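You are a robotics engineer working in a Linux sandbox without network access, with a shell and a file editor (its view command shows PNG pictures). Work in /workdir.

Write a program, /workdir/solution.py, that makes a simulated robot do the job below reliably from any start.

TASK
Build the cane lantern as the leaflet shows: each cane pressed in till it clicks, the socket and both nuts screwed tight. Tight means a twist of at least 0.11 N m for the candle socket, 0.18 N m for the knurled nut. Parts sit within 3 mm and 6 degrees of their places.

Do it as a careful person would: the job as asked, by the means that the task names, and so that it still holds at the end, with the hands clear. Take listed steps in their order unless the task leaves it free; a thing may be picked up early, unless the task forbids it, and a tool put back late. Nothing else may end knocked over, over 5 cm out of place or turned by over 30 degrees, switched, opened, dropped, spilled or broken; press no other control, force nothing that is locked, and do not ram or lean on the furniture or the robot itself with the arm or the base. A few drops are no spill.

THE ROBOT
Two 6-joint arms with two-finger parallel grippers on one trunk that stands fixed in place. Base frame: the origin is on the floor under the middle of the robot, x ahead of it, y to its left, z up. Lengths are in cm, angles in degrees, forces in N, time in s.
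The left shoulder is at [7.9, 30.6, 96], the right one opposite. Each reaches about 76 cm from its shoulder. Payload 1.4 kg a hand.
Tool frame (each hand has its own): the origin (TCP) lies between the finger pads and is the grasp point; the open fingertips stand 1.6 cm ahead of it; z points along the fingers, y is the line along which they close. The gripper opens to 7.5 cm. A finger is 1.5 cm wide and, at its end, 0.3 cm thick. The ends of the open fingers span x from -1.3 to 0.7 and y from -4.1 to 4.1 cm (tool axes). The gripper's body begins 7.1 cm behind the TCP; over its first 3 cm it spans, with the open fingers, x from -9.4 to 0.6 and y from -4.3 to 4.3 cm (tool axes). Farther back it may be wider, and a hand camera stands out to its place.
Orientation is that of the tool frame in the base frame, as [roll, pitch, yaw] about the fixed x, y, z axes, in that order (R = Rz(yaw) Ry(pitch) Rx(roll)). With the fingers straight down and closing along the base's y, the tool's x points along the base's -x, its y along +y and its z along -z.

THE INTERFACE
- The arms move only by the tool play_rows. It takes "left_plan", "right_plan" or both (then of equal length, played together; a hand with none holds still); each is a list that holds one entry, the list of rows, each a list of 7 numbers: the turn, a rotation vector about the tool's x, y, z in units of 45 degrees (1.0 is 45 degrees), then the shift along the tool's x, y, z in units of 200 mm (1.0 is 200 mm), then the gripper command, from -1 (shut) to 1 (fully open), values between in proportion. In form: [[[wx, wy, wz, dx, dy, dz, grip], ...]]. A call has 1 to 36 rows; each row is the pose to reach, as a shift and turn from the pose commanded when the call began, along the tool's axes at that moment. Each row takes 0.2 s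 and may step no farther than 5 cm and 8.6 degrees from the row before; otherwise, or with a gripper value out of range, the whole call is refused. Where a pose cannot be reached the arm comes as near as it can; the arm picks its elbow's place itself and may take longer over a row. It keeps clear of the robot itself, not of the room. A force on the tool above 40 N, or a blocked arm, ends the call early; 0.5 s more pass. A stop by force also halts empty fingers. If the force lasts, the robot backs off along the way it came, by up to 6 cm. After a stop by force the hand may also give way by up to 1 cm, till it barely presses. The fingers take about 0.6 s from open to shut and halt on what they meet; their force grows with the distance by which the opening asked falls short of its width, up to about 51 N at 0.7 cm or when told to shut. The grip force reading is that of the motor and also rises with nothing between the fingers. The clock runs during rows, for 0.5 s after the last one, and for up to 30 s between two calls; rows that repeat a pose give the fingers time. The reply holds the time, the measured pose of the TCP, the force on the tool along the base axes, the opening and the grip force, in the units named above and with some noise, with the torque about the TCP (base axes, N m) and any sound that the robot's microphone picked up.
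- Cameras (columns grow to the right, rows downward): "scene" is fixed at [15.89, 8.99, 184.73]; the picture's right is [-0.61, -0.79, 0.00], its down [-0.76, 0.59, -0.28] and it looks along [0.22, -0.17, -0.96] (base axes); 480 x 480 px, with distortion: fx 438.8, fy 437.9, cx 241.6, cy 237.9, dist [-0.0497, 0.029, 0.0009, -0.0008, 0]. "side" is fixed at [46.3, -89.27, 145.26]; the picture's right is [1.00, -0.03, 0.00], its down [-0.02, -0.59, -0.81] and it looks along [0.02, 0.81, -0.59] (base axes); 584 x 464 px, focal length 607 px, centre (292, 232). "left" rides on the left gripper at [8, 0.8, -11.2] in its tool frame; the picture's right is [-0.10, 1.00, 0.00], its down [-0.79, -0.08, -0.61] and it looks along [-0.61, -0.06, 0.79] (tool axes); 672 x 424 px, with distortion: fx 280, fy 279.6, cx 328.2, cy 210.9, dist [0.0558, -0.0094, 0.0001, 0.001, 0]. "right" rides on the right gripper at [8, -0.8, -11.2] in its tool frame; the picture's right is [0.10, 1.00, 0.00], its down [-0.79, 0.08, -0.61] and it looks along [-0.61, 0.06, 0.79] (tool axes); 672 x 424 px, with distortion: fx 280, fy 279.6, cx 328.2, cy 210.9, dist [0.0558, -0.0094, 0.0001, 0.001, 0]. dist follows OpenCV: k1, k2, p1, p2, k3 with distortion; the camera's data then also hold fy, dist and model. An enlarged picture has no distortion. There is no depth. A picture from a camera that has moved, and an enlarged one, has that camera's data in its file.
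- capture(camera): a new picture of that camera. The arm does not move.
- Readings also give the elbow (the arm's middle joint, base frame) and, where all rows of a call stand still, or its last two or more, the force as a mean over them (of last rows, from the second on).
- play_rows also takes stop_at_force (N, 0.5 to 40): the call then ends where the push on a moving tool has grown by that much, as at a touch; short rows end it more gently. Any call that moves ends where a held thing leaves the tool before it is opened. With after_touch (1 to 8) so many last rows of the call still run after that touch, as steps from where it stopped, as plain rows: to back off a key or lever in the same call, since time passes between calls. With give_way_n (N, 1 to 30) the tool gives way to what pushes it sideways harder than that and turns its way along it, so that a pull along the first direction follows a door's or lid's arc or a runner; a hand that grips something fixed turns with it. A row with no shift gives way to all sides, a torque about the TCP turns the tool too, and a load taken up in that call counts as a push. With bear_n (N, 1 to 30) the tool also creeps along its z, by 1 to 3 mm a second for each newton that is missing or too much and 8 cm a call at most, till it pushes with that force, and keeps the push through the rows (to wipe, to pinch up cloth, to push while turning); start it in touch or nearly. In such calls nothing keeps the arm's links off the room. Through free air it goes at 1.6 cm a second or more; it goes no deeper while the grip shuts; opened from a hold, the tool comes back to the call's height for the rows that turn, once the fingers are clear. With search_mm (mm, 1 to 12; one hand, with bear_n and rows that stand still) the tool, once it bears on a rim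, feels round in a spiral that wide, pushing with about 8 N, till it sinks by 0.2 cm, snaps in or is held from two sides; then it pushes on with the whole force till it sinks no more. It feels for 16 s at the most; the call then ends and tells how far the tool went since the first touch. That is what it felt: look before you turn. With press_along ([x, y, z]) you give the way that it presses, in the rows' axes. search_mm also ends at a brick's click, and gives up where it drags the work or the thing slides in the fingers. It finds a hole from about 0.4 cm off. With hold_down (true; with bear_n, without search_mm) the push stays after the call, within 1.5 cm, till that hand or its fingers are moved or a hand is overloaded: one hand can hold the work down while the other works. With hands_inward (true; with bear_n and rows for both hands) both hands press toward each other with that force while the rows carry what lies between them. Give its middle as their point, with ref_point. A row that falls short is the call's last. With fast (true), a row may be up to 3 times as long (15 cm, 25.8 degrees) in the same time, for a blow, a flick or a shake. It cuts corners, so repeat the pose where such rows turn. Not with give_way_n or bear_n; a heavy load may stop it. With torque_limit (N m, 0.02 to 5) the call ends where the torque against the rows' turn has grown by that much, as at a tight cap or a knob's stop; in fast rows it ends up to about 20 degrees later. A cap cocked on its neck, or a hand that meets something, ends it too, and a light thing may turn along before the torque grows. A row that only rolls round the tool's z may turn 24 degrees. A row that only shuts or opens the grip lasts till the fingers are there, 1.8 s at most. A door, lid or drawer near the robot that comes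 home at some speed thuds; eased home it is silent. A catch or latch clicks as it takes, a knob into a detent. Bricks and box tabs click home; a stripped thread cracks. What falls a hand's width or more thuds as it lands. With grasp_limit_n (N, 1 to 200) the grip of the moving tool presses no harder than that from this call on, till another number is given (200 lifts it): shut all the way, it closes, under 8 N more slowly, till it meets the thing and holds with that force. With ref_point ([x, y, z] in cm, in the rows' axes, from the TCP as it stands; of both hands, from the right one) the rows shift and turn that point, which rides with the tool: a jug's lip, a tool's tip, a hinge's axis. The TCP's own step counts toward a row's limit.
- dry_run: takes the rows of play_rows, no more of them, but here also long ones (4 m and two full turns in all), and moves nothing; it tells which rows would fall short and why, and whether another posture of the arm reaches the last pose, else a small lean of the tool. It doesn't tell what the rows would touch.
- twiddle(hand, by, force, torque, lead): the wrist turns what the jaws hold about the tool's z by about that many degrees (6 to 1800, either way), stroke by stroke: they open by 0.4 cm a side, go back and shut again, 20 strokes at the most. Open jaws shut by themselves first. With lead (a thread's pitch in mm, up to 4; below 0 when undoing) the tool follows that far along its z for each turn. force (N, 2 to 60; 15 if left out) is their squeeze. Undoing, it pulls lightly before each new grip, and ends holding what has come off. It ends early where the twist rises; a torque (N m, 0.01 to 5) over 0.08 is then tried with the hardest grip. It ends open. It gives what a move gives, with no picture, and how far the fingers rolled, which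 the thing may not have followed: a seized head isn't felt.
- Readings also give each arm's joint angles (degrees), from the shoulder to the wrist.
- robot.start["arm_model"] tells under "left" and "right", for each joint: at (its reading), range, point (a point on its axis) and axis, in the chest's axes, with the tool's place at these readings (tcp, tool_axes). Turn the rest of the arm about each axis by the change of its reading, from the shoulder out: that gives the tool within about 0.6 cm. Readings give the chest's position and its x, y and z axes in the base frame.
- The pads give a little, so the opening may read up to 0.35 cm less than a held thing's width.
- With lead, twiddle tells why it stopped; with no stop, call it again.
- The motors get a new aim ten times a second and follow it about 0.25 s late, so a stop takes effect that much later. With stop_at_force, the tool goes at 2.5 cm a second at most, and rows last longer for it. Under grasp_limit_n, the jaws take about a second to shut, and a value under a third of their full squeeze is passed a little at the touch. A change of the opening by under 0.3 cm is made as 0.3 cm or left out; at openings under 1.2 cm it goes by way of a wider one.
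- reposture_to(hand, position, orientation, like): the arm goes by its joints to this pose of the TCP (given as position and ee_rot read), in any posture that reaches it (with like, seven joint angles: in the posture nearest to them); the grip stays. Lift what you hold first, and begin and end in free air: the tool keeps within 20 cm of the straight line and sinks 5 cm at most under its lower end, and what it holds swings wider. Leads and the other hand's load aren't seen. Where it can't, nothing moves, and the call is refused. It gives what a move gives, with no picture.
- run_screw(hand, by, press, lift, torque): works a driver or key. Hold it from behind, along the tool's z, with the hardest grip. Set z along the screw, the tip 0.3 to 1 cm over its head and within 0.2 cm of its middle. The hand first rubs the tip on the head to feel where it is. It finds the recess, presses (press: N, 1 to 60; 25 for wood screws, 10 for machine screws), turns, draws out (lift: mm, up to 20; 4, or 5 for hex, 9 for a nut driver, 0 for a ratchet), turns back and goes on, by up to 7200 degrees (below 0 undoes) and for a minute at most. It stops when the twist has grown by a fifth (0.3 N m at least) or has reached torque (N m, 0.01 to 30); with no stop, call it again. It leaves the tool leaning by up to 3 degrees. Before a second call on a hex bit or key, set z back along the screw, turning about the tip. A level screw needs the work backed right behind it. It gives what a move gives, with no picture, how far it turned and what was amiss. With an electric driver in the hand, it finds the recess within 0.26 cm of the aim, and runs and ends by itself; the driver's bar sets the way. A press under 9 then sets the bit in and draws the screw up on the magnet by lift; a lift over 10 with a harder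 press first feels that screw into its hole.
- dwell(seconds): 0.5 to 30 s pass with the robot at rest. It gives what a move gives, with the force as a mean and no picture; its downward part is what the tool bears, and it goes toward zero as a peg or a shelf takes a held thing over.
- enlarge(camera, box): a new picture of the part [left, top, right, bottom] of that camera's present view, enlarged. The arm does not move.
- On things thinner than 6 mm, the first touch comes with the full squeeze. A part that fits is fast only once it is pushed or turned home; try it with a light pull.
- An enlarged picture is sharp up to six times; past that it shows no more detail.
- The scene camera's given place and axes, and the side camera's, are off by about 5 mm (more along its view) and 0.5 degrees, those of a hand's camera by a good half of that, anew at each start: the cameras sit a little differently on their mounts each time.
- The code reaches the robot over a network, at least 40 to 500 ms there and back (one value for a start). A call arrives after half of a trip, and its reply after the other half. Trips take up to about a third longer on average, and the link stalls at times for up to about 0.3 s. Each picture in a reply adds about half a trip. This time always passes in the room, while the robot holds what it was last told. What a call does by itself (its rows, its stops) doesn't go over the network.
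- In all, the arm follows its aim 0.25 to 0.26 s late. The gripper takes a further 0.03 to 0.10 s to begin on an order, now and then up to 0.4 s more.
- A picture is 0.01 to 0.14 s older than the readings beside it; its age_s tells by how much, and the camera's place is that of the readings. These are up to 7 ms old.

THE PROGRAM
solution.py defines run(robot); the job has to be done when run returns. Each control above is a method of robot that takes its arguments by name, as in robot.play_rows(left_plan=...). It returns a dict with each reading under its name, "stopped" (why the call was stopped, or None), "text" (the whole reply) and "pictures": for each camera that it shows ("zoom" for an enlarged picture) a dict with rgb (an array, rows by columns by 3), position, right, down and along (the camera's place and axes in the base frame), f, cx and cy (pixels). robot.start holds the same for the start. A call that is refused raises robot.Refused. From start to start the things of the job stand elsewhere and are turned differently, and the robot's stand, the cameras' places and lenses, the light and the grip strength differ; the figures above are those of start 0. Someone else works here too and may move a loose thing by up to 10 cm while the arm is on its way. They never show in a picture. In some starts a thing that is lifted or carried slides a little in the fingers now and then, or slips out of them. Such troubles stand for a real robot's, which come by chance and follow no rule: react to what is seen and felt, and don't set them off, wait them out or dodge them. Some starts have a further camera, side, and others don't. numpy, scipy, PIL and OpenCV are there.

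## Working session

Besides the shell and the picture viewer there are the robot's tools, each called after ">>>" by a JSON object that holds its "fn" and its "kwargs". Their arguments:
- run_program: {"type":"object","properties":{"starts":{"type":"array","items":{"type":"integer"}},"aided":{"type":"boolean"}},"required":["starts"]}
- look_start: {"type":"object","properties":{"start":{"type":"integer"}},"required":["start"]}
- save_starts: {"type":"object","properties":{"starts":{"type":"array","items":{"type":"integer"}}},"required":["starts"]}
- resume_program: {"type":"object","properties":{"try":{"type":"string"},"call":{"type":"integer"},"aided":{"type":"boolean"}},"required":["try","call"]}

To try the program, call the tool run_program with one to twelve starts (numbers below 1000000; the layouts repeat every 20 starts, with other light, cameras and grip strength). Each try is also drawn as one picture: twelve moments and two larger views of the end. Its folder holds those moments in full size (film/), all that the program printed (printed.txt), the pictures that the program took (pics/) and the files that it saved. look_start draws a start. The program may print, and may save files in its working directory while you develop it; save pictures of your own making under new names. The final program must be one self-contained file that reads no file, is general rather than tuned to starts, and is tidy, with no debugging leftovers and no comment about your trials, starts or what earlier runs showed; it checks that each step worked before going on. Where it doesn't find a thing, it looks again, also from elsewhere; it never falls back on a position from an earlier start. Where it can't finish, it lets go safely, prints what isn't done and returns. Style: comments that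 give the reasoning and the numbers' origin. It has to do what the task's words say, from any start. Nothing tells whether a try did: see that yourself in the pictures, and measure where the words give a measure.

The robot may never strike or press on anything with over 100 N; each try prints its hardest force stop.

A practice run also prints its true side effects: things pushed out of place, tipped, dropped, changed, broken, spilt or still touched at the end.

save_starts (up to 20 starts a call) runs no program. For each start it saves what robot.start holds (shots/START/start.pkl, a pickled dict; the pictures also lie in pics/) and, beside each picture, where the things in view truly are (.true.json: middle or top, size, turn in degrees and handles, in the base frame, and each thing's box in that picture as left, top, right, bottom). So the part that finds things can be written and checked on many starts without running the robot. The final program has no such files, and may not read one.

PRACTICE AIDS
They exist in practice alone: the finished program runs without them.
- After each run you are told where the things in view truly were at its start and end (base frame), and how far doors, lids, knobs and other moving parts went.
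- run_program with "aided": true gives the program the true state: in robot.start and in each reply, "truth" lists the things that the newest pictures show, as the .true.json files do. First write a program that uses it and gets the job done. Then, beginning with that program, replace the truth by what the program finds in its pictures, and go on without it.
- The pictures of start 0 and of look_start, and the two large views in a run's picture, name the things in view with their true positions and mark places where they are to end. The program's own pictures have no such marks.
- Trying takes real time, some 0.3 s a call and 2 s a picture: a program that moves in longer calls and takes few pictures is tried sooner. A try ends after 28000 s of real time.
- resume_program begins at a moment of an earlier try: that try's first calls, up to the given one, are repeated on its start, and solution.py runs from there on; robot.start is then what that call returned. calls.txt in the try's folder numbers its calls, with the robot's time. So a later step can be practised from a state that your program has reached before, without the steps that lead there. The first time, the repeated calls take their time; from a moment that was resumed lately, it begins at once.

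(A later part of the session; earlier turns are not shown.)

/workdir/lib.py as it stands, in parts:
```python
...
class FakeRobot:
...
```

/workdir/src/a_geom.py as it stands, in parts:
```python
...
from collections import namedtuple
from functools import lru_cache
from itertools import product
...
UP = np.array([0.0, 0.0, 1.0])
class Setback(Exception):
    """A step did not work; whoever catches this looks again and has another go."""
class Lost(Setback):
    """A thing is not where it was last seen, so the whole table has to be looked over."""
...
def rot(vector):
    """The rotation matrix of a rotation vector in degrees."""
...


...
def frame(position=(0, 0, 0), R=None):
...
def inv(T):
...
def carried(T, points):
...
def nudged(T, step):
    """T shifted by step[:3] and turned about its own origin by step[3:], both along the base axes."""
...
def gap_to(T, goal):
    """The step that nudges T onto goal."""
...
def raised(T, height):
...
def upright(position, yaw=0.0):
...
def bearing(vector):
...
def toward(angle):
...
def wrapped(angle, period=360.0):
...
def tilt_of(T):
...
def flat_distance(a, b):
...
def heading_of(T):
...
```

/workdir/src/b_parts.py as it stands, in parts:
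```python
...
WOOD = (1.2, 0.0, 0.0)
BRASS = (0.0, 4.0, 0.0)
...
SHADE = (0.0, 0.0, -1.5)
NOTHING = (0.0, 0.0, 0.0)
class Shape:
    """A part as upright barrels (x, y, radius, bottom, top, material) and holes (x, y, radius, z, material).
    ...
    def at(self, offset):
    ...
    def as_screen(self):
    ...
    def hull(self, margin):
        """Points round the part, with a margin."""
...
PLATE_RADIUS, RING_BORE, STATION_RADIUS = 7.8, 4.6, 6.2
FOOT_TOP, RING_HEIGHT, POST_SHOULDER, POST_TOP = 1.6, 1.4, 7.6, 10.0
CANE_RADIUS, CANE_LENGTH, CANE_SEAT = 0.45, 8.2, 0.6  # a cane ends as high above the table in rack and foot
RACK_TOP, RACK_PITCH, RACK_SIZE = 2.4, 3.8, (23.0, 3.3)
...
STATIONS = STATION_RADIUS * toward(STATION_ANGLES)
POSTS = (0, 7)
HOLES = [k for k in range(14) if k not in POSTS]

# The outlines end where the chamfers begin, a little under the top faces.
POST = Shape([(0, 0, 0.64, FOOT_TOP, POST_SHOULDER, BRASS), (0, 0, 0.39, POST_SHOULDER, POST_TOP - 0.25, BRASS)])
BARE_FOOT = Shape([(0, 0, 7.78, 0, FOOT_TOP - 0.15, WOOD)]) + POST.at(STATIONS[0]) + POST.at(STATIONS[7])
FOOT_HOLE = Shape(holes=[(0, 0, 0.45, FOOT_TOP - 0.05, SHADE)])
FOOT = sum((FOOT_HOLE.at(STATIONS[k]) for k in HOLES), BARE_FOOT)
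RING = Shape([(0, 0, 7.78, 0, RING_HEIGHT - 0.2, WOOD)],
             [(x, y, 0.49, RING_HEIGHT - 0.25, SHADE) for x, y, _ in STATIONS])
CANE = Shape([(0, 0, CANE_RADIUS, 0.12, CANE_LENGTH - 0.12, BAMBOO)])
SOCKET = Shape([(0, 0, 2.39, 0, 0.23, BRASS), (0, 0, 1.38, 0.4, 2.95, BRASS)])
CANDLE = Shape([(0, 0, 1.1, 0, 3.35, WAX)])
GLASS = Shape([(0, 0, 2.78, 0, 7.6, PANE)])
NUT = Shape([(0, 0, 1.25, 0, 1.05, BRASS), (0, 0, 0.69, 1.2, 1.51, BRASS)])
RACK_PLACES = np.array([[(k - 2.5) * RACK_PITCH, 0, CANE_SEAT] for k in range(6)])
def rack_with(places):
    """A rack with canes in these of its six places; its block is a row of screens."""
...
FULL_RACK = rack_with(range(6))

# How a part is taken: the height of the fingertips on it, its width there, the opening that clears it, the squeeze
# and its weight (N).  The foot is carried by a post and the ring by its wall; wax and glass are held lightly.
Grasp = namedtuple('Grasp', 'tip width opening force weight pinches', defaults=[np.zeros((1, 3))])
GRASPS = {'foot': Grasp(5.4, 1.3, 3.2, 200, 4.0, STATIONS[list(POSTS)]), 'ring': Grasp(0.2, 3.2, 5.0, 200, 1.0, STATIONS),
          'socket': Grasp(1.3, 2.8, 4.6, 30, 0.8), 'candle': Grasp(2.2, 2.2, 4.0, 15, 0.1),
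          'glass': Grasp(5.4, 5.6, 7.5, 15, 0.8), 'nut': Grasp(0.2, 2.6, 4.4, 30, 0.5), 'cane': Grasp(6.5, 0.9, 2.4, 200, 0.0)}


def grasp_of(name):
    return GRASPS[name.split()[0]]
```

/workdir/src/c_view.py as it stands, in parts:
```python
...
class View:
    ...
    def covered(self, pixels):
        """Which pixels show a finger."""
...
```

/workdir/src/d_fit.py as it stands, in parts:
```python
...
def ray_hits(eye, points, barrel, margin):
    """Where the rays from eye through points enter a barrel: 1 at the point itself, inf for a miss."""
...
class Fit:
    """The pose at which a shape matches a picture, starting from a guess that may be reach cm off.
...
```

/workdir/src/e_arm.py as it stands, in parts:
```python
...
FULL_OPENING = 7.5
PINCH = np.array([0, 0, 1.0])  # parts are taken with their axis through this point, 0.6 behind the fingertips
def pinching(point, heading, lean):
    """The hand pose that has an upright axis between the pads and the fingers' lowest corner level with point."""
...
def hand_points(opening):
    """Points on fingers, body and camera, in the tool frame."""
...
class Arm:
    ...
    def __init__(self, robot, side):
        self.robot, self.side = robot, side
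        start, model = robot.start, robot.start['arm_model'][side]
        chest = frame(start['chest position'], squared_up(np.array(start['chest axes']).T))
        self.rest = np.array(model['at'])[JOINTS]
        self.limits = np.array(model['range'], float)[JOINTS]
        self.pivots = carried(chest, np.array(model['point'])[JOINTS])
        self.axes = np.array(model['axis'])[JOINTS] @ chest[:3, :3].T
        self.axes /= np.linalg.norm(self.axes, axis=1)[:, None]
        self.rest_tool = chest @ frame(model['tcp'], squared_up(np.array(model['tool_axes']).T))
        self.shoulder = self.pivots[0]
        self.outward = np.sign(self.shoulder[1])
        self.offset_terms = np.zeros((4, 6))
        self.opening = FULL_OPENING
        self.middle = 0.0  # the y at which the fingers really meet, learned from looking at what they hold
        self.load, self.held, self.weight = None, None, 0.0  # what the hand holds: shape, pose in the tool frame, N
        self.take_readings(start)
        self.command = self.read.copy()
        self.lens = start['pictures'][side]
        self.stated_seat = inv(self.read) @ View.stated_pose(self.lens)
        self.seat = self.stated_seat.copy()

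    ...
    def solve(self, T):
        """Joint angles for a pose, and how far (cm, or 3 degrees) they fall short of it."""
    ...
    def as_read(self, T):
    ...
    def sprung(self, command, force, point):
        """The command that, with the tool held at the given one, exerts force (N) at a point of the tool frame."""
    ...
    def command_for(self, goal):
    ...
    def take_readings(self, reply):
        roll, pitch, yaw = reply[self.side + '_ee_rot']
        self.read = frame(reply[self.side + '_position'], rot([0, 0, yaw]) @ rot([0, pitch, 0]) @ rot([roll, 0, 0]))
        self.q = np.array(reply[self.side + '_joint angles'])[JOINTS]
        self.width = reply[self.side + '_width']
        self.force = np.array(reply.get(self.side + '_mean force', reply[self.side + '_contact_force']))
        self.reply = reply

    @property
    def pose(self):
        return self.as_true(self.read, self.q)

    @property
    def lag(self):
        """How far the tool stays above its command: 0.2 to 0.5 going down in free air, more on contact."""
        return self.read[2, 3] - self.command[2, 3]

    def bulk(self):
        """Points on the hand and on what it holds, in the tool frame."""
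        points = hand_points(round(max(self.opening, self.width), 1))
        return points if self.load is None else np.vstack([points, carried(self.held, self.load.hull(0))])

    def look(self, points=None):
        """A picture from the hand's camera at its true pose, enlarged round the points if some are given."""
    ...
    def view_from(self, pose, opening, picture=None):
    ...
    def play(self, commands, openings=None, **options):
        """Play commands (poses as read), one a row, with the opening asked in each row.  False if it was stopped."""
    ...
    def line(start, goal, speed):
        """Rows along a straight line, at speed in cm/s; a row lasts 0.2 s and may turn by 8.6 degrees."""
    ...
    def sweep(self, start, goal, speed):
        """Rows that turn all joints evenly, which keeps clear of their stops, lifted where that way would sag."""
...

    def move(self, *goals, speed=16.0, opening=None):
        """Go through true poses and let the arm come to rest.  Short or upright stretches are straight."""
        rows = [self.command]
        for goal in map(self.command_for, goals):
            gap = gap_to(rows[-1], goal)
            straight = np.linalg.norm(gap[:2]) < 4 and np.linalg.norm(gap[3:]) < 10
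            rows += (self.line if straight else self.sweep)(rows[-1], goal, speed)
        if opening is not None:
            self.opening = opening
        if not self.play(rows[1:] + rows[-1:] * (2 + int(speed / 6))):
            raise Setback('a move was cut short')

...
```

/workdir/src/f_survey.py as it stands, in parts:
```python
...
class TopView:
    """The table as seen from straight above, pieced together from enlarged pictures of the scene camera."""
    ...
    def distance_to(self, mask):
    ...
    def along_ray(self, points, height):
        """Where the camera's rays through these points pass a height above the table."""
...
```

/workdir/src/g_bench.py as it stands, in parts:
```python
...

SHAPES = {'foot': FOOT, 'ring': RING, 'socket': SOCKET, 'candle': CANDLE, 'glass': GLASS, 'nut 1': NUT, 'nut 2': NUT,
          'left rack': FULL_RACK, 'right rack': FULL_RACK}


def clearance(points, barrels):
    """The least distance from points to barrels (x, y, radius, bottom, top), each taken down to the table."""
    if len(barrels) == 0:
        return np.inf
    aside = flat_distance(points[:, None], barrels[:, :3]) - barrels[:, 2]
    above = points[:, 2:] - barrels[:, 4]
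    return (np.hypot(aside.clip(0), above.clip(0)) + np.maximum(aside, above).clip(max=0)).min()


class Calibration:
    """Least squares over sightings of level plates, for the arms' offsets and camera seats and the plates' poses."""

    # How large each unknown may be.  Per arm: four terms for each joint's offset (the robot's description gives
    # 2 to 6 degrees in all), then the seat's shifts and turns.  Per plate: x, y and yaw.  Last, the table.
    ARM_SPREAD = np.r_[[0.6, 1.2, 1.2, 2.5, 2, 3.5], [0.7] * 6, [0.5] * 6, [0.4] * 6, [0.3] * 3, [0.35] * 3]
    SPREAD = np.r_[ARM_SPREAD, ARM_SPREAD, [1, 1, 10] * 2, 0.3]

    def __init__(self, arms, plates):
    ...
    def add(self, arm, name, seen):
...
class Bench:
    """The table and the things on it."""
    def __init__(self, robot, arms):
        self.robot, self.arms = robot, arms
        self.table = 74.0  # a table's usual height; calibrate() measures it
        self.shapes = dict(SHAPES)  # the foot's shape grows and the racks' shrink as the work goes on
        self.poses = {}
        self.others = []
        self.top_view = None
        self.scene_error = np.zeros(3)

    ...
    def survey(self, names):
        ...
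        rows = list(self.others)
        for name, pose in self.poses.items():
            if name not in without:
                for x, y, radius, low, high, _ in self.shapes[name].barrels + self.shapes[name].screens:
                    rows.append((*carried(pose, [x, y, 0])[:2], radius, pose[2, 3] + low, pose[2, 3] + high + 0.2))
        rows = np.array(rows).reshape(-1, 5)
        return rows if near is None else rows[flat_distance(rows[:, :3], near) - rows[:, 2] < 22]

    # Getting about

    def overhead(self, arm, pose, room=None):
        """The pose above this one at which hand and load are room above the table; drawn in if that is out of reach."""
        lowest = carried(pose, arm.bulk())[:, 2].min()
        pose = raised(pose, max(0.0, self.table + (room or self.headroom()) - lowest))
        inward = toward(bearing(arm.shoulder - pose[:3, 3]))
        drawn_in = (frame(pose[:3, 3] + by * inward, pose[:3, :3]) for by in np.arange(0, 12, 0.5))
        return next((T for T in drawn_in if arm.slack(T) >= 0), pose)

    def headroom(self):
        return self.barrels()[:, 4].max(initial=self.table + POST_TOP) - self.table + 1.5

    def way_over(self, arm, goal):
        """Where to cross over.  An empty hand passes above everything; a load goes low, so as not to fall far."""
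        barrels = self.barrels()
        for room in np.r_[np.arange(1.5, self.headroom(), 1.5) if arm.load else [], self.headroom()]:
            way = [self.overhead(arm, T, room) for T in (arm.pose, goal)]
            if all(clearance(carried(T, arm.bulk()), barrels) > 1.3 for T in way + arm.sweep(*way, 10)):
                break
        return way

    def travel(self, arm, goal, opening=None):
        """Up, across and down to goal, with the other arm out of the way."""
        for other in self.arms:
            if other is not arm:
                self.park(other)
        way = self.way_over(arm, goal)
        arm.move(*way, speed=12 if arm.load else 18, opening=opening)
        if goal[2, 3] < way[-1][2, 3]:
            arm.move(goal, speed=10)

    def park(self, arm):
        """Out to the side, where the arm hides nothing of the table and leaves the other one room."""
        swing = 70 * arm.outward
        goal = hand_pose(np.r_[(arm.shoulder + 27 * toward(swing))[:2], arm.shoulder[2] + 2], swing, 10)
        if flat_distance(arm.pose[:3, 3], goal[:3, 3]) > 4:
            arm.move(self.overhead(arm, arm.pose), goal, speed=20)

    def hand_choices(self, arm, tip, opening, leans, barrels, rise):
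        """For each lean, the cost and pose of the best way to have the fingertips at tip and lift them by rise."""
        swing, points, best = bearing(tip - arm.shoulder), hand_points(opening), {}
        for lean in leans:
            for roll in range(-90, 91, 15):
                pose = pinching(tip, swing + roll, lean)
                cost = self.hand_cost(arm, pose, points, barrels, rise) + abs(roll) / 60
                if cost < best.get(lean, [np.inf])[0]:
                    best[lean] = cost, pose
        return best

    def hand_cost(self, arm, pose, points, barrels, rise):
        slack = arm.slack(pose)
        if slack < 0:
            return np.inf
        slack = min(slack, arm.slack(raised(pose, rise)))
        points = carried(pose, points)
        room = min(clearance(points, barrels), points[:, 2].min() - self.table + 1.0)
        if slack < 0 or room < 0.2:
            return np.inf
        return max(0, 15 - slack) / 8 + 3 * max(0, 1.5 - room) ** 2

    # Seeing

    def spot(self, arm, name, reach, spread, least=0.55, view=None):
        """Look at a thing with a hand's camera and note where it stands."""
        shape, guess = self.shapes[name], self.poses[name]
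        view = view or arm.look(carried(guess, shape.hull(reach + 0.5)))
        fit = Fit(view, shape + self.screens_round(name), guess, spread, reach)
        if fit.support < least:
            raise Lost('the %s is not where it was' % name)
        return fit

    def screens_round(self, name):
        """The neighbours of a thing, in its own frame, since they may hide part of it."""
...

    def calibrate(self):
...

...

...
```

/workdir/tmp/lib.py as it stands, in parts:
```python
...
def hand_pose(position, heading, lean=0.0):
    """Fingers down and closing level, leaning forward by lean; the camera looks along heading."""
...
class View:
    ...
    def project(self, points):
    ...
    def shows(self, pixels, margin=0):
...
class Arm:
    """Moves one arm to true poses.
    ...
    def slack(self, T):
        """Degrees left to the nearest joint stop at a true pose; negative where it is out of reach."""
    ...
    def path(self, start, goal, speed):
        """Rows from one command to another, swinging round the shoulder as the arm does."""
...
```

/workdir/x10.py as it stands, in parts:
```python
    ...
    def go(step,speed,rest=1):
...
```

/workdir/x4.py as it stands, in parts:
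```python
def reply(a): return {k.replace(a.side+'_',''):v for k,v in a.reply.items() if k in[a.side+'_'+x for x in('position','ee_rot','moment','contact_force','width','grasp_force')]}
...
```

View /workdir/start0/pics/000_scene.png

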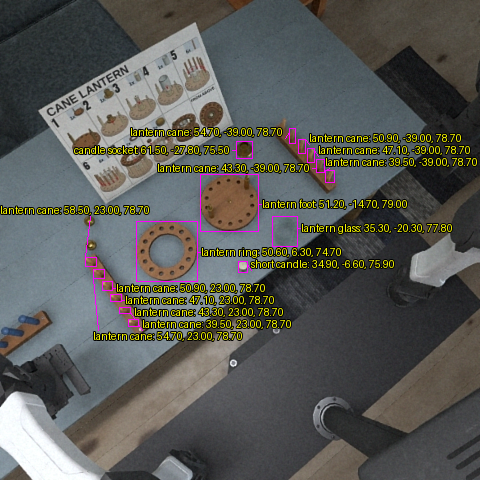

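```bash
cd /workdir; cat x6.py x7.py t18.py; python3 - <<'E'
import pickle,numpy as np
np.set_printoptions(precision=0,suppress=True,linewidth=200)
L=pickle.load(open('tmp/layouts.pkl','rb'))
for k in sorted(L):
    P=L[k][0]
    print(k,' '.join('%s(%.0f,%.0f)'%(n.replace(' rack','R').replace('nut ','n')[:6],*T[:2,3]) for n,T in P.items()),'yaw %.0f'%np.degrees(np.arctan2(P['foot'][1,0],P['foot'][0,0])))
E
```

```text
@dev_run
def run(robot):
    h=restore(robot,'/workdir/runs/015_start0/ck_onstud.pkl');b=h.bench;a=h.arms[0]
    mid=a.held[1,3];a.load=None;a.grip(3.7)
    pts=hand_points(3.7)
    def hand(hd): 
        return hand_pose(b.poses['foot'][:3,3]+(FOOT_TOP+1.5)*UP,hd)@frame(-FINGERTIP-[0,mid,0])
    for i in range(30):
        h0=heading_of(a.pose);h0=h0+wrapped(bearing(b.poses['foot'][:3,0])+90-h0,180)
        if i==0: log([(d,round(clearance(carried(hand(h0+d),pts),b.barrels()[b.barrels()[:,4]>b.table+7]),2)) for d in range(-60,61,5)])
        a0=heading_of(a.pose)
        rows=[a.as_read(hand(x)) for x in np.linspace(a0,h0+35,int(abs(h0+35-a0)/7)+2)[1:]]
        a.play(rows+rows[-1:]*2);g0=gap_to(a.pose,hand(h0+35))
        a.grip(0,15);g1=gap_to(a.pose,hand(h0+35));w=a.width
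        rows=[a.as_read(hand(x)) for x in np.linspace(h0+35,h0-35,11)[1:]]
        ok=a.play(rows+rows[-1:]*1,torque_limit=.15);g2=gap_to(a.pose,hand(h0-35))
        log(i,'ok',ok,'w',w,g0,g1,g2,a.force,a.reply['right_moment'])
        a.grip(3.7)
        D.save=i%6==0
        v=a.look(carried(b.poses['foot'],FOOT.hull(.5)))
        b.poses['socket']=raised(b.poses['foot'],FOOT_TOP+.3);b.poses['foot']=levelled(b.spot(a,'foot',.6,ON_TABLE,view=v).pose);del b.poses['socket']
        f=Fit(v,SOCKET,raised(b.poses['foot'],FOOT_TOP+.3),[.03,.03,.3,.1,.1,.1],.4)
        log('    ',fm(b.poses['foot']),'sock h %.2f'%(f.pose[2,3]-b.poses['foot'][2,3]-FOOT_TOP),tr('candle socket'),tr('lantern foot'))
        if not ok: 
            checkpoint(h,'seated');break
@dev_run
def run(robot):
    h=restore(robot,'/workdir/runs/015_start0/ck_onstud.pkl');b=h.bench;a=h.arms[0];mid=a.held[1,3];sync(h,robot,205);a.opening=3.7;D.save=False
    b.poses['foot']=upright([45.4,-11.25,74.07],76.6)
    def hand(hd): 
        return hand_pose(b.poses['foot'][:3,3]+(FOOT_TOP+1.3)*UP,hd)@frame(-FINGERTIP-[0,mid,0])
    def see(yaw):
        v=a.look(carried(b.poses['foot'],FOOT.hull(.5)));F=b.poses['foot']
        fs=[Fit(v,FOOT+SOCKET.at([0,0,1.7]).as_screen(),F@upright(0,y),ON_TABLE,.8) for y in yaw];f=max(fs,key=lambda f:f.support)
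        b.poses['foot']=levelled(f.pose);log('  foot',fm(f.pose),f.support,ty('candle socket'),ty('lantern foot'))
    see([0])
    for B,sp in((0,1),(0,1),(4,1),(8,1),(14,1),(22,1),(30,1),(30,3)):
        h0=heading_of(a.pose);h0=h0+wrapped(bearing(b.poses['foot'][:3,0])+90-h0,180)
        a.move(hand(h0+15),speed=4)
        for held in(0,1):
            if held: a.move(hand(h0+15),speed=4);a.grip(0,200)
            for k in range(3):
                c=a.command;base=a.as_read(hand(h0+15-4*sp*k))
                rows=[nudged(c,gap_to(base,a.as_read(hand(h0+15-4*sp*k-sp*j*.5)))) for j in range(1,9)]
                ok=a.play(rows,**({'bear_n':B} if B and held else {}))
                log('B',B,held,k,'lag',a.solve(a.read)[0]-a.solve(a.command)[0],a.force,a.reply['right_moment'],a.width)
                if B and held: log(a.reply['text'].split('chest axes')[-1][60:400])
        a.grip(3.7)
        a.command=a.read.copy()
        see([0,-5,-10,-15*sp])
from lib import *
L=pickle.load(open('tmp/layouts.pkl','rb'));st=pickle.load(open('shots/0/start.pkl','rb'));arms=[Arm(FakeRobot(st),s) for s in('right','left')]
a=arms[1];print(a.limits.T)
for z,lean in((.6,45),(.6,50),(.6,53),(2.4,56),(2.4,60),(5.4,60),(5.4,68)):
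    print(z,lean,[(r,round(a.solve(T)[0][2]) if a.solve(T)[1]<.05 else '-') for r in range(66,77) for T in [hand_pose([6+r,30,74+z],0,lean)@frame(-FINGERTIP)]],a.solve(hand_pose([76,30,74+z],0,lean)@frame(-FINGERTIP))[0])
for k in range(20):
    b=Bench(None,arms);b.poses,_,_,b.others=L[k];h=Hands(b);o=[]
    for n in('socket','candle','glass','nut 1','nut 2'):
        c=[(v[0],a.side[0],l) for a in arms for l,v in h.choices(a,n,b.poses[n][:3,3],LEANS).items()]
        o.append('%s:%s'%(n[0],'NONE' if not c else '%s%d/%.1f'%(*min(c)[1:],min(c)[0])+'('+str(min(x[2] for x in c))+')'))
    print(k,*o)
0 leftR(49,23) rightR(49,-39) foot(51,-15) ring(51,6) socket(61,-27) n1(70,18) n2(64,21) candle(35,-7) glass(35,-20) yaw 94
1 leftR(50,33) rightR(49,-29) foot(51,-4) ring(45,21) socket(35,-16) n1(68,34) n2(66,3) candle(57,-23) glass(68,-6) yaw 156
2 leftR(49,33) rightR(49,-29) foot(53,1) ring(38,22) socket(50,-13) n1(37,4) n2(56,17) candle(48,-39) glass(78,-25) yaw 4
3 leftR(44,23) rightR(44,-39) foot(51,-12) ring(44,10) socket(31,-22) n1(52,31) n2(37,-6) candle(29,-8) glass(48,-30) yaw 74
4 leftR(44,43) rightR(44,-19) foot(51,5) ring(38,28) socket(37,-29) n1(62,33) n2(54,56) candle(34,9) glass(60,-30) yaw 34
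5 leftR(50,33) rightR(49,-29) foot(53,1) ring(43,21) socket(37,6) n1(45,41) n2(65,-4) candle(58,-23) glass(48,-13) yaw 86
6 leftR(49,28) rightR(50,-34) foot(60,-16) ring(57,12) socket(39,-4) n1(64,34) n2(34,3) candle(46,-14) glass(39,-44) yaw 4
7 leftR(49,43) rightR(49,-19) foot(63,-4) ring(48,28) socket(39,2) n1(65,26) n2(31,21) candle(42,-11) glass(42,-29) yaw 96
8 leftR(50,28) rightR(49,-34) foot(48,-7) ring(42,15) socket(37,-23) n1(56,20) n2(34,3) candle(44,-24) glass(63,-22) yaw 90
9 leftR(49,28) rightR(49,-34) foot(49,-5) ring(43,15) socket(54,-20) n1(55,13) n2(65,-15) candle(42,-25) glass(64,3) yaw 102
10 leftR(44,23) rightR(44,-39) foot(53,-13) ring(43,10) socket(31,-18) n1(38,-16) n2(42,30) candle(68,-30) glass(62,4) yaw 150
11 leftR(49,33) rightR(50,-29) foot(54,2) ring(41,22) socket(50,-15) n1(38,4) n2(68,13) candle(68,3) glass(53,-36) yaw 92
12 leftR(45,28) rightR(44,-34) foot(53,-3) ring(46,16) socket(50,-19) n1(51,34) n2(34,20) candle(50,-26) glass(38,-20) yaw 2
13 leftR(39,43) rightR(40,-19) foot(36,12) ring(34,30) socket(30,-9) n1(50,12) n2(54,42) candle(53,-19) glass(57,-28) yaw 0
14 leftR(54,23) rightR(54,-39) foot(54,-9) ring(50,10) socket(46,-49) n1(69,-17) n2(48,31) candle(49,-26) glass(73,-5) yaw 104
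15 leftR(49,33) rightR(49,-29) foot(46,2) ring(44,20) socket(54,-18) n1(62,27) n2(75,37) candle(58,-1) glass(63,-8) yaw 94
16 leftR(54,23) rightR(55,-39) foot(55,-14) ring(49,9) socket(40,-24) n1(68,-22) n2(76,22) candle(53,-48) glass(56,-30) yaw 86
17 leftR(49,33) rightR(49,-29) foot(48,1) ring(42,21) socket(37,-14) n1(65,-10) n2(35,-6) candle(72,7) glass(51,-18) yaw 82
18 leftR(55,38) rightR(54,-24) foot(48,4) ring(47,24) socket(51,-15) n1(76,34) n2(59,32) candle(59,-34) glass(68,2) yaw 96
19 leftR(39,43) rightR(39,-19) foot(51,9) ring(37,31) socket(57,-13) n1(52,48) n2(63,39) candle(28,-24) glass(28,18) yaw 20
```

```bash
cd /workdir; cp -r src tmp/src_old; python3 - <<'E'
import re
def sub(path,a,b):
    s=open(path).read(); assert a in s,(path,a); open(path,'w').write(s.replace(a,b,1))
p='src/b_parts.py'
sub(p,"= 1.6, 1.4, 7.6, 10.0","= 1.8, 1.4, 7.6, 10.0")
sub(p,"# The outlines end where the chamfers begin, a little under the top faces.","# The outlines end where the chamfers begin, a little short of the faces.")
sub(p,"POST_TOP - 0.25, BRASS","POST_TOP - 0.05, BRASS")
sub(p,"(0, 0, 7.78, 0, FOOT_TOP - 0.15, WOOD)","(0, 0, 7.78, 0.2, FOOT_TOP - 0.15, WOOD)")
sub(p,"(0, 0, 7.78, 0, RING_HEIGHT - 0.2, WOOD)","(0, 0, 7.78, 0.1, RING_HEIGHT - 0.1, WOOD)")
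sub(p,"RING_HEIGHT - 0.25, SHADE","RING_HEIGHT - 0.15, SHADE")
sub(p,"0.12, CANE_LENGTH - 0.12","0.22, CANE_LENGTH - 0.22")
s=open(p).read()
s=s[:s.index('# How a part is taken')]+'''# How a part is taken: the height of the fingertips on it, its width there, the opening that clears it, the squeeze
# and its weight (N); where it is pinched, from which headings, and the turn after which it looks the same.
# The foot is carried by a post and the ring by its wall, both with the pads across the lever of their weight.
Grasp = namedtuple('Grasp', 'tip width opening force weight pinch headings period', defaults=[np.zeros(3), (0,), 0])
GRASPS = {'foot': Grasp(5.6, 1.3, 3.2, 200, 4.0, STATIONS[0], (90, 65, 115, -90, -65, -115), 180),
          'ring': Grasp(0.3, 3.2, 4.6, 200, 1.0, STATIONS[0], (90, -90), 360 / 14),
          'socket': Grasp(1.3, 2.8, 4.2, 30, 0.8), 'candle': Grasp(2.2, 2.2, 3.8, 15, 0.1),
          'glass': Grasp(5.4, 5.6, 7.5, 15, 0.8), 'nut': Grasp(0.3, 2.6, 4.0, 30, 0.5),
          'cane': Grasp(6.5, 0.9, 2.2, 200, 0.0)}

# How a part goes onto the lantern: its seat's height over the table, how far above that it would land on a miss
# (mouth), and how far above it a light push leaves it once it has gone in (rest).  twist is the least that the
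# task calls tight, in N m.
Joint = namedtuple('Joint', 'seat mouth rest twist', defaults=[0])
JOINTS_OF = {'socket': Joint(FOOT_TOP, 1.05, 0.4, 0.11), 'candle': Joint(FOOT_TOP + 1.2, 1.8, 0.0),
             'glass': Joint(FOOT_TOP, 0.4, 0.0), 'cane': Joint(CANE_SEAT, FOOT_TOP - CANE_SEAT, 0.1),
             'ring': Joint(POST_SHOULDER, POST_TOP - POST_SHOULDER, 0.0),
             'nut': Joint(POST_SHOULDER + RING_HEIGHT, 1.0, 0.5, 0.18)}


def kind_of(name):
    return name.split()[0]


def grasp_of(name):
    return GRASPS[kind_of(name)]
'''
open(p,'w').write(s)
E
python3 - <<'E'
import sys; sys.path.insert(0,'/workdir')
import os; os.chdir('/workdir')
from lib import *
st=pickle.load(open('shots/0/start.pkl','rb'));a=Arm(FakeRobot(st),'right');print(a.limits.T)
t=time.time()
for i in range(100): a.slack(hand_pose([40,0,80],i,10))
print((time.time()-t)/100)
print(json.load(open('start0/pics/000_scene.json')).keys())
print(open(glob.glob('shots/0/pics/*scene*true.json')[0]).read()[:1800])
E
```

```text
[[-148.  -88.    2.  -88.    2. -118.]
 [ 173.  118.  175.   88.  178.  118.]]
0.0007932472229003906
dict_keys(['position', 'right', 'down', 'along', 'f', 'cx', 'cy', 'fy', 'dist', 'model', 'age_s'])
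{"time_s": 0.0, "things": [{"name": "lantern foot", "centre": [51.2, -14.7, 79.0], "size": [15.6, 15.6, 10.0], "yaw": 93.0, "tilt": 0, "foot_top_z": [74.0, 84.0], "box": [200, 174, 258, 231]}, {"name": "short candle", "centre": [34.9, -6.6, 75.9], "size": [2.2, 2.2, 3.9], "yaw": 107.0, "tilt": 0, "foot_top_z": [74.0, 77.9], "box": [238, 261, 247, 272]}, {"name": "lantern glass", "centre": [35.3, -20.3, 77.8], "size": [5.6, 5.6, 7.6], "yaw": 59.0, "tilt": 0, "foot_top_z": [74.0, 81.6], "box": [272, 216, 297, 246]}, {"name": "lantern ring", "centre": [50.6, 6.3, 74.7], "size": [15.6, 15.6, 1.4], "yaw": -74.0, "tilt": 0, "foot_top_z": [74.0, 75.4], "box": [136, 221, 197, 281]}, {"name": "candle socket", "centre": [61.5, -27.8, 75.5], "size": [4.8, 4.8, 3.0], "yaw": -55.0, "tilt": 0, "foot_top_z": [74.0, 77.0], "box": [236, 141, 252, 158]}, {"name": "lantern cane", "centre": [39.5, 23.0, 78.7], "size": [0.9, 0.9, 8.2], "yaw": -90.0, "tilt": 0, "foot_top_z": [74.6, 82.8], "box": [128, 319, 138, 326]}, {"name": "lantern cane", "centre": [43.3, 23.0, 78.7], "size": [0.9, 0.9, 8.2], "yaw": -90.0, "tilt": 0, "foot_top_z": [74.6, 82.8], "box": [119, 307, 130, 313]}, {"name": "lantern cane", "centre": [47.1, 23.0, 78.7], "size": [0.9, 0.9, 8.2], "yaw": -90.0, "tilt": 0, "foot_top_z": [74.6, 82.8], "box": [110, 294, 121, 301]}, {"name": "lantern cane", "centre": [50.9, 23.0, 78.7], "size": [0.9, 0.9, 8.2], "yaw": -90.0, "tilt": 0, "foot_top_z": [74.6, 82.8], "box": [102, 281, 112, 290]}, {"name": "lantern cane", "centre": [54.7, 23.0, 78.7], "size": [0.9, 0.9, 8.2], "yaw": -90.0, "tilt": 0, "foot_top_z": [74.6, 82.8], "box": [93, 269, 104, 278]}, {"name": "lantern cane", "centre": [58.5, 23.0, 78.7], "size": [0.9, 0.9, 8.2], "yaw": -90.0, "tilt": 0, "foot_top_z": [74.6, 82.8], "box
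```

```bash
cd /workdir; sed -i 's/JOINTS_OF = {/FITTINGS = {/; s/^Joint = namedtuple(.Joint./Fitting = namedtuple('"'"'Fitting'"'"'/; s/Joint(/Fitting(/g' src/b_parts.py
python3 - <<'E'
def sub(path,a,b):
    s=open(path).read(); assert a in s,(path,a); open(path,'w').write(s.replace(a,b,1))
p='src/e_arm.py'
s=open(p).read()
s=s[:s.index('    def move(self, *goals')]+'''    def run_rows(self, commands):
        if not self.play(commands):
            raise Setback('a move was cut short')

    def move(self, *goals, speed=16.0, opening=None):
        """Go through true poses and let the arm come to rest.  Short or upright stretches are straight."""
        rows = [self.command]
        for goal in map(self.command_for, goals):
            gap = gap_to(rows[-1], goal)
            straight = np.linalg.norm(gap[:2]) < 4 and np.linalg.norm(gap[3:]) < 10
            rows += (self.line if straight else self.sweep)(rows[-1], goal, speed)
        if opening is not None:
            self.opening = opening
        self.trail = np.r_[0, 0, 0.25, 0, 0, 0]  # friction keeps a slowly sinking hand this far above its command
        self.run_rows(rows[1:] + rows[-1:] * (2 + int(speed / 6)))

    @property
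    def tip(self):
        """The frame on the tool that is steered: the load's underside, or else the point between the pads."""
        return frame(PINCH) if self.load is None else frame(self.held[:3, 3])

    def aimed(self, goal):
        """The command for a true pose that allows for the way the tool trails its commands."""
        return nudged(self.command_for(goal) @ self.tip, -self.trail) @ inv(self.tip)

    def steer(self, goal, learn=True):
        """A slow, short move.  Returns how far aside it ends, and in free air makes up half of that next time:
        the joints stick and slip by about a millimetre, so that a full correction would overshoot."""
        target = self.aimed(goal)
        self.run_rows(self.line(self.command, target, 3) + [target])
        miss = gap_to(goal @ self.tip, self.pose @ self.tip)
        if learn:
            self.trail = self.trail + 0.5 * miss
        return np.linalg.norm(miss[:2])

    def settle(self, goal, within=0.08):
        for _ in range(5):
            if self.steer(goal) < within:
                break

    def press(self, goal, force):
        """Push the load, which is stopped at goal, straight down with a force in N."""
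        target = self.sprung(self.aimed(goal), -force * UP, self.tip[:3, 3])
        self.run_rows(self.line(self.command, target, 3) + [target] * 3)

    def grip(self, opening, force=None):
        options = {} if force is None else {'grasp_limit_n': force}
        self.play([self.command] * 2, [opening] * 2, **options)
'''
a=s.index('    @property\n    def lag');b=s.index('    def bulk')
s=s[:a]+s[b:]
s=s.replace("        self.take_readings(start)\n","        self.trail = np.zeros(6)\n        self.take_readings(start)\n")
open(p,'w').write(s)

p='src/g_bench.py'
s=open(p).read()
a=s.index('    # Getting about')
s=s[:a]+'''    # Getting about

    def headroom(self):
        return self.barrels()[:, 4].max(initial=self.table + POST_TOP) - self.table + 1.5

    def climb(self, arm, pose, room, bulk=None):
        """The way up from a pose till hand and load are room above the table, drawn in as far as reach demands."""
        rise = self.table + room - carried(pose, arm.bulk() if bulk is None else bulk)[:, 2].min()
        if arm.slack(raised(pose, max(rise, 0))) >= 0:
            return [raised(pose, max(rise, 0))]
        inward, way, count = toward(bearing(arm.shoulder - pose[:3, 3])), [pose], max(int(np.ceil(rise / 2)), 1)
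        for _ in range(count):
            above = raised(way[-1], max(rise, 0) / count)
            drawn_in = (frame(above[:3, 3] + by * inward, above[:3, :3]) for by in np.arange(0, 6, 0.5))
            way.append(next((T for T in drawn_in if arm.slack(T) >= 0), above))
        return way[1:]

    def travel(self, arm, goal, opening=None):
        """Up, across and down to goal.  An empty hand passes above everything; a load goes as low as it can,
        so that it would not fall far."""
        for other in self.arms:
            if other is not arm:
                self.park(other)
        barrels, headroom = self.barrels(), self.headroom()
        for room in np.r_[np.arange(1.5, headroom, 1.5) if arm.load else [], headroom]:
            up, down = self.climb(arm, arm.pose, room), self.climb(arm, goal, room)[::-1]
            if all(clearance(carried(T, arm.bulk()), barrels) > 1.2 for T in up[-1:] + arm.sweep(up[-1], down[0], 10)):
                break
        arm.move(*up, down[0], speed=12 if arm.load else 18, opening=opening)
        if not np.allclose(down[0], goal):
            arm.move(*down[1:], goal, speed=10)

    def park(self, arm):
        """Out to the side, where the arm hides nothing of the table and leaves the other one room."""
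        swing = 70 * arm.outward
        goal = hand_pose(np.r_[(arm.shoulder + 27 * toward(swing))[:2], arm.shoulder[2] + 2], swing, 10)
        if flat_distance(arm.pose[:3, 3], goal[:3, 3]) > 4:
            arm.move(*self.climb(arm, arm.pose, self.headroom()), goal, speed=20)

    def nearest_arm(self, point):
        return min(self.arms, key=lambda arm: flat_distance(arm.shoulder, point))

    # Seeing

    def spot(self, arm, name, reach, view=None):
        """Look at a thing with a hand's camera and note where it stands.  reach is how far off it may be."""
        guess = levelled(self.poses[name], self.table)
        view = view or arm.look(carried(guess, self.shapes[name].hull(reach + 0.5)))
        self.poses[name] = self.best_fit(arm, name, view, guess, ON_TABLE, reach, 0.55).pose

    def best_fit(self, arm, name, view, guess, spread, reach, least):
        """A thing's fit, for which foot and ring are also tried at other turns."""
        shape, fits = self.shapes[name] + self.screens_round(arm, name), []
        for yaw in {'foot': (0, -8, 8, -16, 16), 'ring': (0, -8.6, 8.6)}.get(name, (0,)):
            fit = Fit(view, shape, guess @ upright(0, yaw), spread, reach)
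            fits.append(Fit(view, shape, fit.pose, spread, 0.3) if spread is ANYWHERE else fit)
            if fits[-1].support > 0.82:
                break
        fit = max(fits, key=lambda f: f.support)
        if fit.support < least:
            raise Lost('the %s is not where it was' % name)
        return fit

    def screens_round(self, arm, name):
        """The neighbours of a thing and the hand's load, in the thing's own frame, since they may hide part of it."""
        into = inv(levelled(self.poses[name], self.table))
        screens = Shape(screens=[(*carried(into, [x, y, self.table])[:2], r, low - self.table, high - self.table, NOTHING)
                                 for x, y, r, low, high in self.barrels([name], near=self.poses[name][:3, 3])])
        if arm.load:
            screens += arm.load.at(carried(into @ arm.pose, arm.held[:3, 3])).as_screen()
        return screens

    def look_out(self, name):
        """Find a thing from above everything, and its small neighbours with it.  It may be hidden from one side."""
        point, shape = self.poses[name][:3, 3], self.shapes[name]
        arm = self.nearest_arm(point)
        for number, pose in enumerate(self.viewpoints(arm, point, shape, 2)):
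            self.travel(arm, pose)
            try:
                self.spot(arm, name, 2.5)
                return
            except Lost:
                continue
        raise Lost('the %s is not where it was' % name)

    def calibrate(self):
        """Have both arms look at foot and ring from many sides, which tells their errors and the table's height."""
        surveyed = {name: self.poses[name] for name in ('foot', 'ring')}
        calibration = Calibration(self.arms, surveyed)
        for arm in self.arms:
            for name in sorted(surveyed, key=lambda name: flat_distance(surveyed[name][:3, 3], arm.shoulder)):
                for pose in self.viewpoints(arm, self.poses[name][:3, 3], RING, 7):
                    self.travel(arm, pose)
                    guess, reach = self.poses[name], 4.5 if calibration.count(arm) < 4 else 2.5
                    view = arm.look(carried(guess, self.shapes[name].hull(reach)))
                    fit = self.best_fit(arm, name, view, guess, ANYWHERE, reach, 0.7)
                    calibration.add(arm, name, inv(view.pose) @ fit.pose)
                    self.poses.update(calibration.plates)
        self.table = self.poses['foot'][2, 3]
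        error = np.mean([surveyed[name][:3, 3] - self.poses[name][:3, 3] for name in surveyed], 0)
        self.scene_error += error * [1, 1, 0]
        for name in set(self.poses) - set(surveyed):
            self.poses[name] = nudged(self.poses[name], np.r_[-error, 0, 0, 0])
        return calibration

    def viewpoints(self, arm, point, shape, count):
        """Poses above everything with a shape at point in plain view: the nearest, then the most unlike postures."""
        rim, options = point + (shape.radius + 0.2) * toward(np.arange(0, 360, 30)), []
        swing, level = bearing(point - arm.shoulder), self.table + self.headroom() + 1
        barrels = [b for b in self.barrels(near=point) if flat_distance(b[:3], point) > max(b[2], shape.radius)]
        for roll, lean, back, higher in product((0, -35, 35, -70, 70), (0, 12, 25, 40), (-4, 2, 8, 14, 20), (0, 8)):
            pose = hand_pose(point - back * toward(swing + roll / 2), swing + roll, lean)
            pose = raised(pose, level + higher - carried(pose, hand_points(FULL_OPENING))[:, 2].min())
            view = arm.view_from(pose, arm.opening)
            pixels, eye = view.project(rim), view.pose[:3, 3]
            steep = flat_distance(eye, point) < 1.2 * (eye[2] - point[2])  # at a flat angle the holes close up
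            if steep and view.shows(pixels, 25).all() and view.covered(pixels).mean() < 0.3 and arm.slack(pose) > 3:
                options.append((np.linalg.norm(eye - point) + 12 * hidden(eye, rim, barrels), arm.solve(pose)[0], pose))
        options.sort(key=lambda option: option[0])
        options = [option for option in options if option[0] < options[0][0] + 12]
        chosen = options[:1]
        while len(chosen) < min(count, len(options)):
            chosen.append(max(options, key=lambda o: min(np.linalg.norm((o[1] - c[1]) * [1, 1, 1, 1, 1, 0.5]) for c in chosen)))
        return [pose for _, _, pose in sorted(chosen, key=lambda c: (c is not chosen[0], c[1][5]))]
'''
s=s.replace('''class Calibration:''','''def hidden(eye, points, barrels):
    """The share of points that barrels hide from eye."""
    return np.any([ray_hits(eye, points, barrel, 0) < 1 for barrel in barrels], 0).mean()


def levelled(T, height):
    return upright(np.r_[T[:2, 3], height], bearing(T[:3, 0]))


class Calibration:''',1)
s=s.replace('''

def clearance(''','''
# How far a thing may differ from where it was noted, as three shifts and three turns.
ANYWHERE = [2, 2, 2, 6, 6, 6]  # seen by an arm that is not calibrated yet
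ON_TABLE = [1.5, 1.5, 0.3, 0.3, 0.3, 3]
IN_HAND = [0.2, 0.12, 0.15, 0.7, 2, 1]  # in the tool's axes: the pads leave it free mainly in x and about y


def clearance(''',1)
open(p,'w').write(s)
E
cat > src/h_hands.py <<'E'


# ---------------------------------------------------------------- choosing how to hold a part

LEANS = (0, 10, 20, 30, 38, 45, 50, 53, 60)  # leaning forward reaches farther, but sees and steers less well
Plan = namedtuple('Plan', 'cost arm take put')  # take and put are poses of the hand


class Planner:
    """Weighs the ways in which a hand can get at a part: by reach, room and a free line of sight."""

    def __init__(self, bench):
        self.bench = bench

    def cost(self, arm, hand, opening, barrels, rise):
        """What it costs to have the hand at this pose and to come and go by way of the pose rise above it."""
        pinch = carried(hand, PINCH)
        roll = wrapped(heading_of(hand) - bearing(pinch - arm.shoulder))
        if abs(roll) > 112:
            return np.inf
        slack = arm.slack(hand)
        if slack < 0 or arm.slack(raised(hand, rise)) < 0:
            return np.inf
        points = np.vstack([hand_points(opening), hand_points(round(opening - 1.3, 1))])
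        bulk = carried(hand, points)
        around = barrels[(flat_distance(barrels[:, :3], pinch) > barrels[:, 2]) & (barrels[:, 4] > bulk[:, 2].min())]
        way = [hand] + self.bench.climb(arm, raised(hand, rise), self.bench.headroom(), points)[:-1]
        room = min(min(clearance(carried(T, points), around) for T in way), bulk[points[:, 2] < -5, 2].min() - self.bench.table)
        if room < 0.2:
            return np.inf
        eye = carried(raised(hand, rise), arm.seat[:3, 3])
        below = pinch - np.linspace(0, min(pinch[2] - self.bench.table - 0.5, 6), 5)[:, None] * UP
        return max(0, 15 - slack) / 8 + abs(roll) / 75 + 2 * max(0, 1.3 - room) ** 2 + 1.5 * hidden(eye, below, around)

    def ways(self, arm, name, pose, hold, rise):
        """The costs and hand poses of one hold on a part at pose, for each turn at which the part looks the same."""
        grasp = grasp_of(name)
        barrels = self.bench.barrels(near=pose[:3, 3])
        hands = [pose @ upright(0, yaw) @ hold for yaw in np.arange(0, 359, grasp.period or 7.5)]
        swing = bearing(pose[:3, 3] - arm.shoulder)
        hands.sort(key=lambda hand: wrapped(heading_of(hand) - swing))
        return [(self.cost(arm, hand, grasp.opening, barrels, rise), hand) for hand in hands]

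    def best_way(self, *how):
        return min(self.ways(*how), key=lambda way: way[0])

    def stroke(self, *how):
        """The best arc for screwing, clockwise from above: its cost, the hand at its start, and its angle."""
        ways, best = self.ways(*how), (np.inf, None, 0)
        for first, last in product(range(len(ways)), repeat=2):
            if 4 <= first - last <= 18:
                angle = 7.5 * (first - last)
                cost = max(way[0] for way in ways[last:first + 1]) + 150 / angle
                best = min(best, (cost, ways[first][1], angle), key=lambda arc: arc[0])
        return best

    @staticmethod
    def holds(name, lean):
        grasp = grasp_of(name)
        return [pinching(grasp.pinch + grasp.tip * UP, heading, lean) for heading in grasp.headings]

    def plan(self, name, start, end, most_lean, arms=None, screwed=False):
        """The cheapest way to bring a part from one pose to another, or None.  It has to stay upright, so the
        hand leans alike at both."""
        best = Plan(np.inf, None, None, None)
        for lean, arm in product([lean for lean in LEANS if lean <= most_lean], arms or self.bench.arms):
            for hold in self.holds(name, lean) if lean_cost(lean) < best.cost else ():
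                take = self.best_way(arm, name, start, hold, rise_over(name))
                if take[0] + lean_cost(lean) < best.cost:
                    put = (self.stroke if screwed else self.best_way)(arm, name, end, hold, rise_over(name))
                    best = min(best, Plan(take[0] + put[0] + lean_cost(lean), arm, take[1], put[1]), key=lambda p: p.cost)
        return best if best.arm else None

    def free_places(self, radius, without, gap):
        """Places on the table where a thing of this radius has a gap to all else."""
        top = self.bench.top_view
        inside = top.distance_to(~top.top | ~top.likely) > radius + 1.0
        places = top.along_ray(top.grid[::4, ::4][inside[::4, ::4]], 0) - self.bench.scene_error
        places[:, 2] = self.bench.table
        barrels = self.bench.barrels(without)
        return places[(flat_distance(places[:, None], barrels[:, :3]) - barrels[:, 2]).min(1) > radius + gap]


def lean_cost(lean):
    return (lean / 22) ** 2


def rise_over(name):
    """How far above its grip the hand has to be for the fingertips to clear the part."""
    return SHAPES[kind_of(name)].height - grasp_of(name).tip + 2


# ---------------------------------------------------------------- taking and putting

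class Hands:
    """The motions that all steps are made of.  A hand pose that is planned on a thing goes along with it."""

    def __init__(self, bench):
        self.bench = bench

    def approach(self, arm, name, marker, hand):
        """Hover over a part, look at the thing that marks its place, and come down with the fingers open."""
        bench, grasp, rise = self.bench, grasp_of(name), rise_over(name)
        planned = bench.poses[marker]
        bench.travel(arm, raised(hand, rise), grasp.opening)
        bench.spot(arm, marker, 1.5)
        moved = bench.poses[marker] @ inv(planned) @ hand
        if flat_distance(moved[:3, 3], hand[:3, 3]) > 1.5:
            raise Setback('the %s has shifted, so its grasp is planned anew' % marker)
        hand = frame(moved[:3, 3], rot((heading_of(moved) - heading_of(hand)) * UP) @ hand[:3, :3]) @ frame([0, -arm.middle, 0])
        arm.move(raised(hand, rise), speed=3)
        for height in [h for h in (2.0, 1.0, 0.4) if h < rise] + [0.0]:
            arm.steer(raised(hand, height))

    def close_on(self, arm, name, pose):
        """Shut the fingers on a part at pose.  They draw it into their middle plane."""
        grasp = grasp_of(name)
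        arm.grip(0, grasp.force)
        if not grasp.width - 0.5 < arm.width < grasp.width + 0.3:
            arm.grip(grasp.opening)
            raise Lost('the fingers closed to %.1f cm on the %s' % (arm.width, name))
        arm.held = inv(arm.pose) @ pose
        arm.held[1, 3] += arm.middle - self.pinch_in_hand(arm, name)[1]

    @staticmethod
    def pinch_in_hand(arm, name):
        grasp = grasp_of(name)
        pinches = [carried(arm.held @ upright(0, yaw), grasp.pinch + grasp.tip * UP) for yaw in np.arange(0, 359, grasp.period or 360)]
        return min(pinches, key=lambda point: np.linalg.norm(point - PINCH))

    def lift(self, arm, name, shape, height):
        """Lift what the fingers have closed on, and see how it sits in them."""
        arm.name, arm.load, arm.weight = name, shape, grasp_of(name).weight
        arm.move(raised(arm.pose, height), speed=4)
        if self.look_in_hand(arm) > 0.7 and not grasp_of(name).period:
            arm.middle += 0.5 * (self.pinch_in_hand(arm, name)[1] - arm.middle)

    def look_in_hand(self, arm, view=None):
        """Measure how the load sits in the fingers, with a wider search if it seems to have slid."""
        guess, about = arm.pose @ arm.held, arm.pose @ frame(PINCH)
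        view = view or arm.look(carried(guess, arm.load.hull(1.0)))
        fit = Fit(view, arm.load, guess, IN_HAND, 0.5, about)
        if fit.support < 0.6:
            wide = Fit(view, arm.load, guess, np.multiply(IN_HAND, [3, 1, 4, 1, 4, 1]), 1.5, about)
            fit = wide if wide.support > fit.support + 0.15 else fit
        if fit.support > 0.45:
            arm.held = inv(arm.pose) @ fit.pose
        return fit.support

    @staticmethod
    def holding_at(arm, hand, place):
        """The pose nearest to hand that has the load stand at place, or at a turn of it that looks the same."""
        load, period = inv(place) @ hand @ arm.held, grasp_of(arm.name).period
        yaw = bearing((rot(np.degrees(np.cross(load[:3, 2], UP))) @ load[:3, :3])[:, 0])
        return place @ upright(0, yaw - wrapped(yaw, period) if period else yaw) @ inv(arm.held)

    def let_go(self, arm):
        arm.grip(grasp_of(arm.name).opening)
        name, arm.name, arm.load = arm.name, None, None
        arm.move(raised(arm.pose, rise_over(name)), speed=5)

    def set_down(self, arm, hand, place):
        """Stand the load on the table, which may be half a centimetre from where it is thought to be."""
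        name, shape, goal = arm.name, arm.load, self.holding_at(arm, hand, place)
        self.bench.travel(arm, raised(goal, 1.8))
        self.look_in_hand(arm)
        goal = self.holding_at(arm, hand, place)
        arm.steer(raised(goal, 1.0))
        self.feel_down(arm, goal, 0.9, -1.0)
        arm.weight = 0.0
        arm.steer(raised(arm.pose, -0.1), learn=False)
        self.bench.poses[name], self.bench.shapes[name] = levelled(arm.pose @ arm.held, self.bench.table), shape
        self.let_go(arm)

    @staticmethod
    def height_over(arm, goal):
        return carried(arm.pose, arm.tip[:3, 3])[2] - carried(goal, arm.tip[:3, 3])[2]

    def feel_down(self, arm, goal, start, end):
        """Sink from start to end above goal, or till the tool no longer follows.  Returns the height reached."""
        for height in np.linspace(start, end, int(np.ceil((start - end) / 0.35)) + 1)[1:]:
            arm.steer(raised(goal, height), learn=False)
            if self.height_over(arm, goal) > height + 0.3:
                break
        return self.height_over(arm, goal)

    def aim(self, arm, marker, hand, seat):
        """See the load and the thing that takes it in one picture, so that the arm's errors cancel out."""
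        bench = self.bench
        view = arm.look(np.vstack([carried(bench.poses[marker], bench.shapes[marker].hull(0.8)),
                                   carried(arm.pose @ arm.held, arm.load.hull(0.8))]))
        self.look_in_hand(arm, view)
        bench.spot(arm, marker, 1.0, view)
        return self.holding_at(arm, hand, bench.poses[marker] @ frame(seat))

    def come_over(self, arm, marker, hand, seat, hover):
        """Bring the load hover above its seat, after a look from on high at whether the seat is still there."""
        bench = self.bench
        goal = self.holding_at(arm, hand, bench.poses[marker] @ frame(seat))
        high = bench.climb(arm, goal, bench.headroom())[-1]
        places = [frame(high[:3, 3] - back * toward(heading_of(high)), high[:3, :3]) for back in (0, 3, 6, 9)]
        views = [arm.view_from(T, arm.width) for T in places]
        rim = carried(bench.poses[marker], bench.shapes[marker].hull(0))
        shown = [view.shows(view.project(rim)).mean() - 0.05 * k - (arm.slack(T) < 0) for k, (view, T) in enumerate(zip(views, places))]
        bench.travel(arm, places[np.argmax(shown)])
        bench.spot(arm, marker, 2.5)
        goal = self.holding_at(arm, hand, bench.poses[marker] @ frame(seat))
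        bench.travel(arm, raised(goal, hover))

    def lower_into(self, arm, marker, hand, seat, fitting, hover):
        """Start the load in its seat.  Returns the hand's pose for the load right home."""
        self.come_over(arm, marker, hand, seat, hover)
        for attempt in range(6):
            goal = self.aim(arm, marker, hand, seat)
            arm.steer(raised(goal, hover - 0.4))
            if hover > fitting.mouth + 2:
                arm.steer(raised(goal, fitting.mouth + 1.3))
            arm.steer(raised(goal, fitting.mouth + 0.8))
            # Should the pictures mislead, later attempts try round about the place that they tell.
            aside = np.r_[0.05 * attempt * toward(135 * attempt) * (attempt > 1), 0, 0, 0]
            goal = nudged(self.aim(arm, marker, hand, seat), aside)
            arm.settle(raised(goal, fitting.mouth + 0.35))
            height = self.feel_down(arm, goal, fitting.mouth + 0.35, -0.3)
            for force in (3, 5, 5, 5):
                if height < fitting.rest + 0.1:
                    break
                arm.press(raised(goal, height - 0.1), force)
                before, height = height, self.height_over(arm, goal)
                if force == 5 and before - height < 0.1:
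                    break
            if height < fitting.rest + min(0.35, (fitting.mouth - fitting.rest) / 2):
                return goal
            arm.steer(raised(goal, height), learn=False)
            hover = fitting.mouth + 1.5
            arm.move(raised(goal, hover), speed=3)
        raise Setback('the %s would not go in' % arm.name)

    def snap_in(self, arm, goal):
        """Press a cane home.  Its click comes at 13 to 18 N."""
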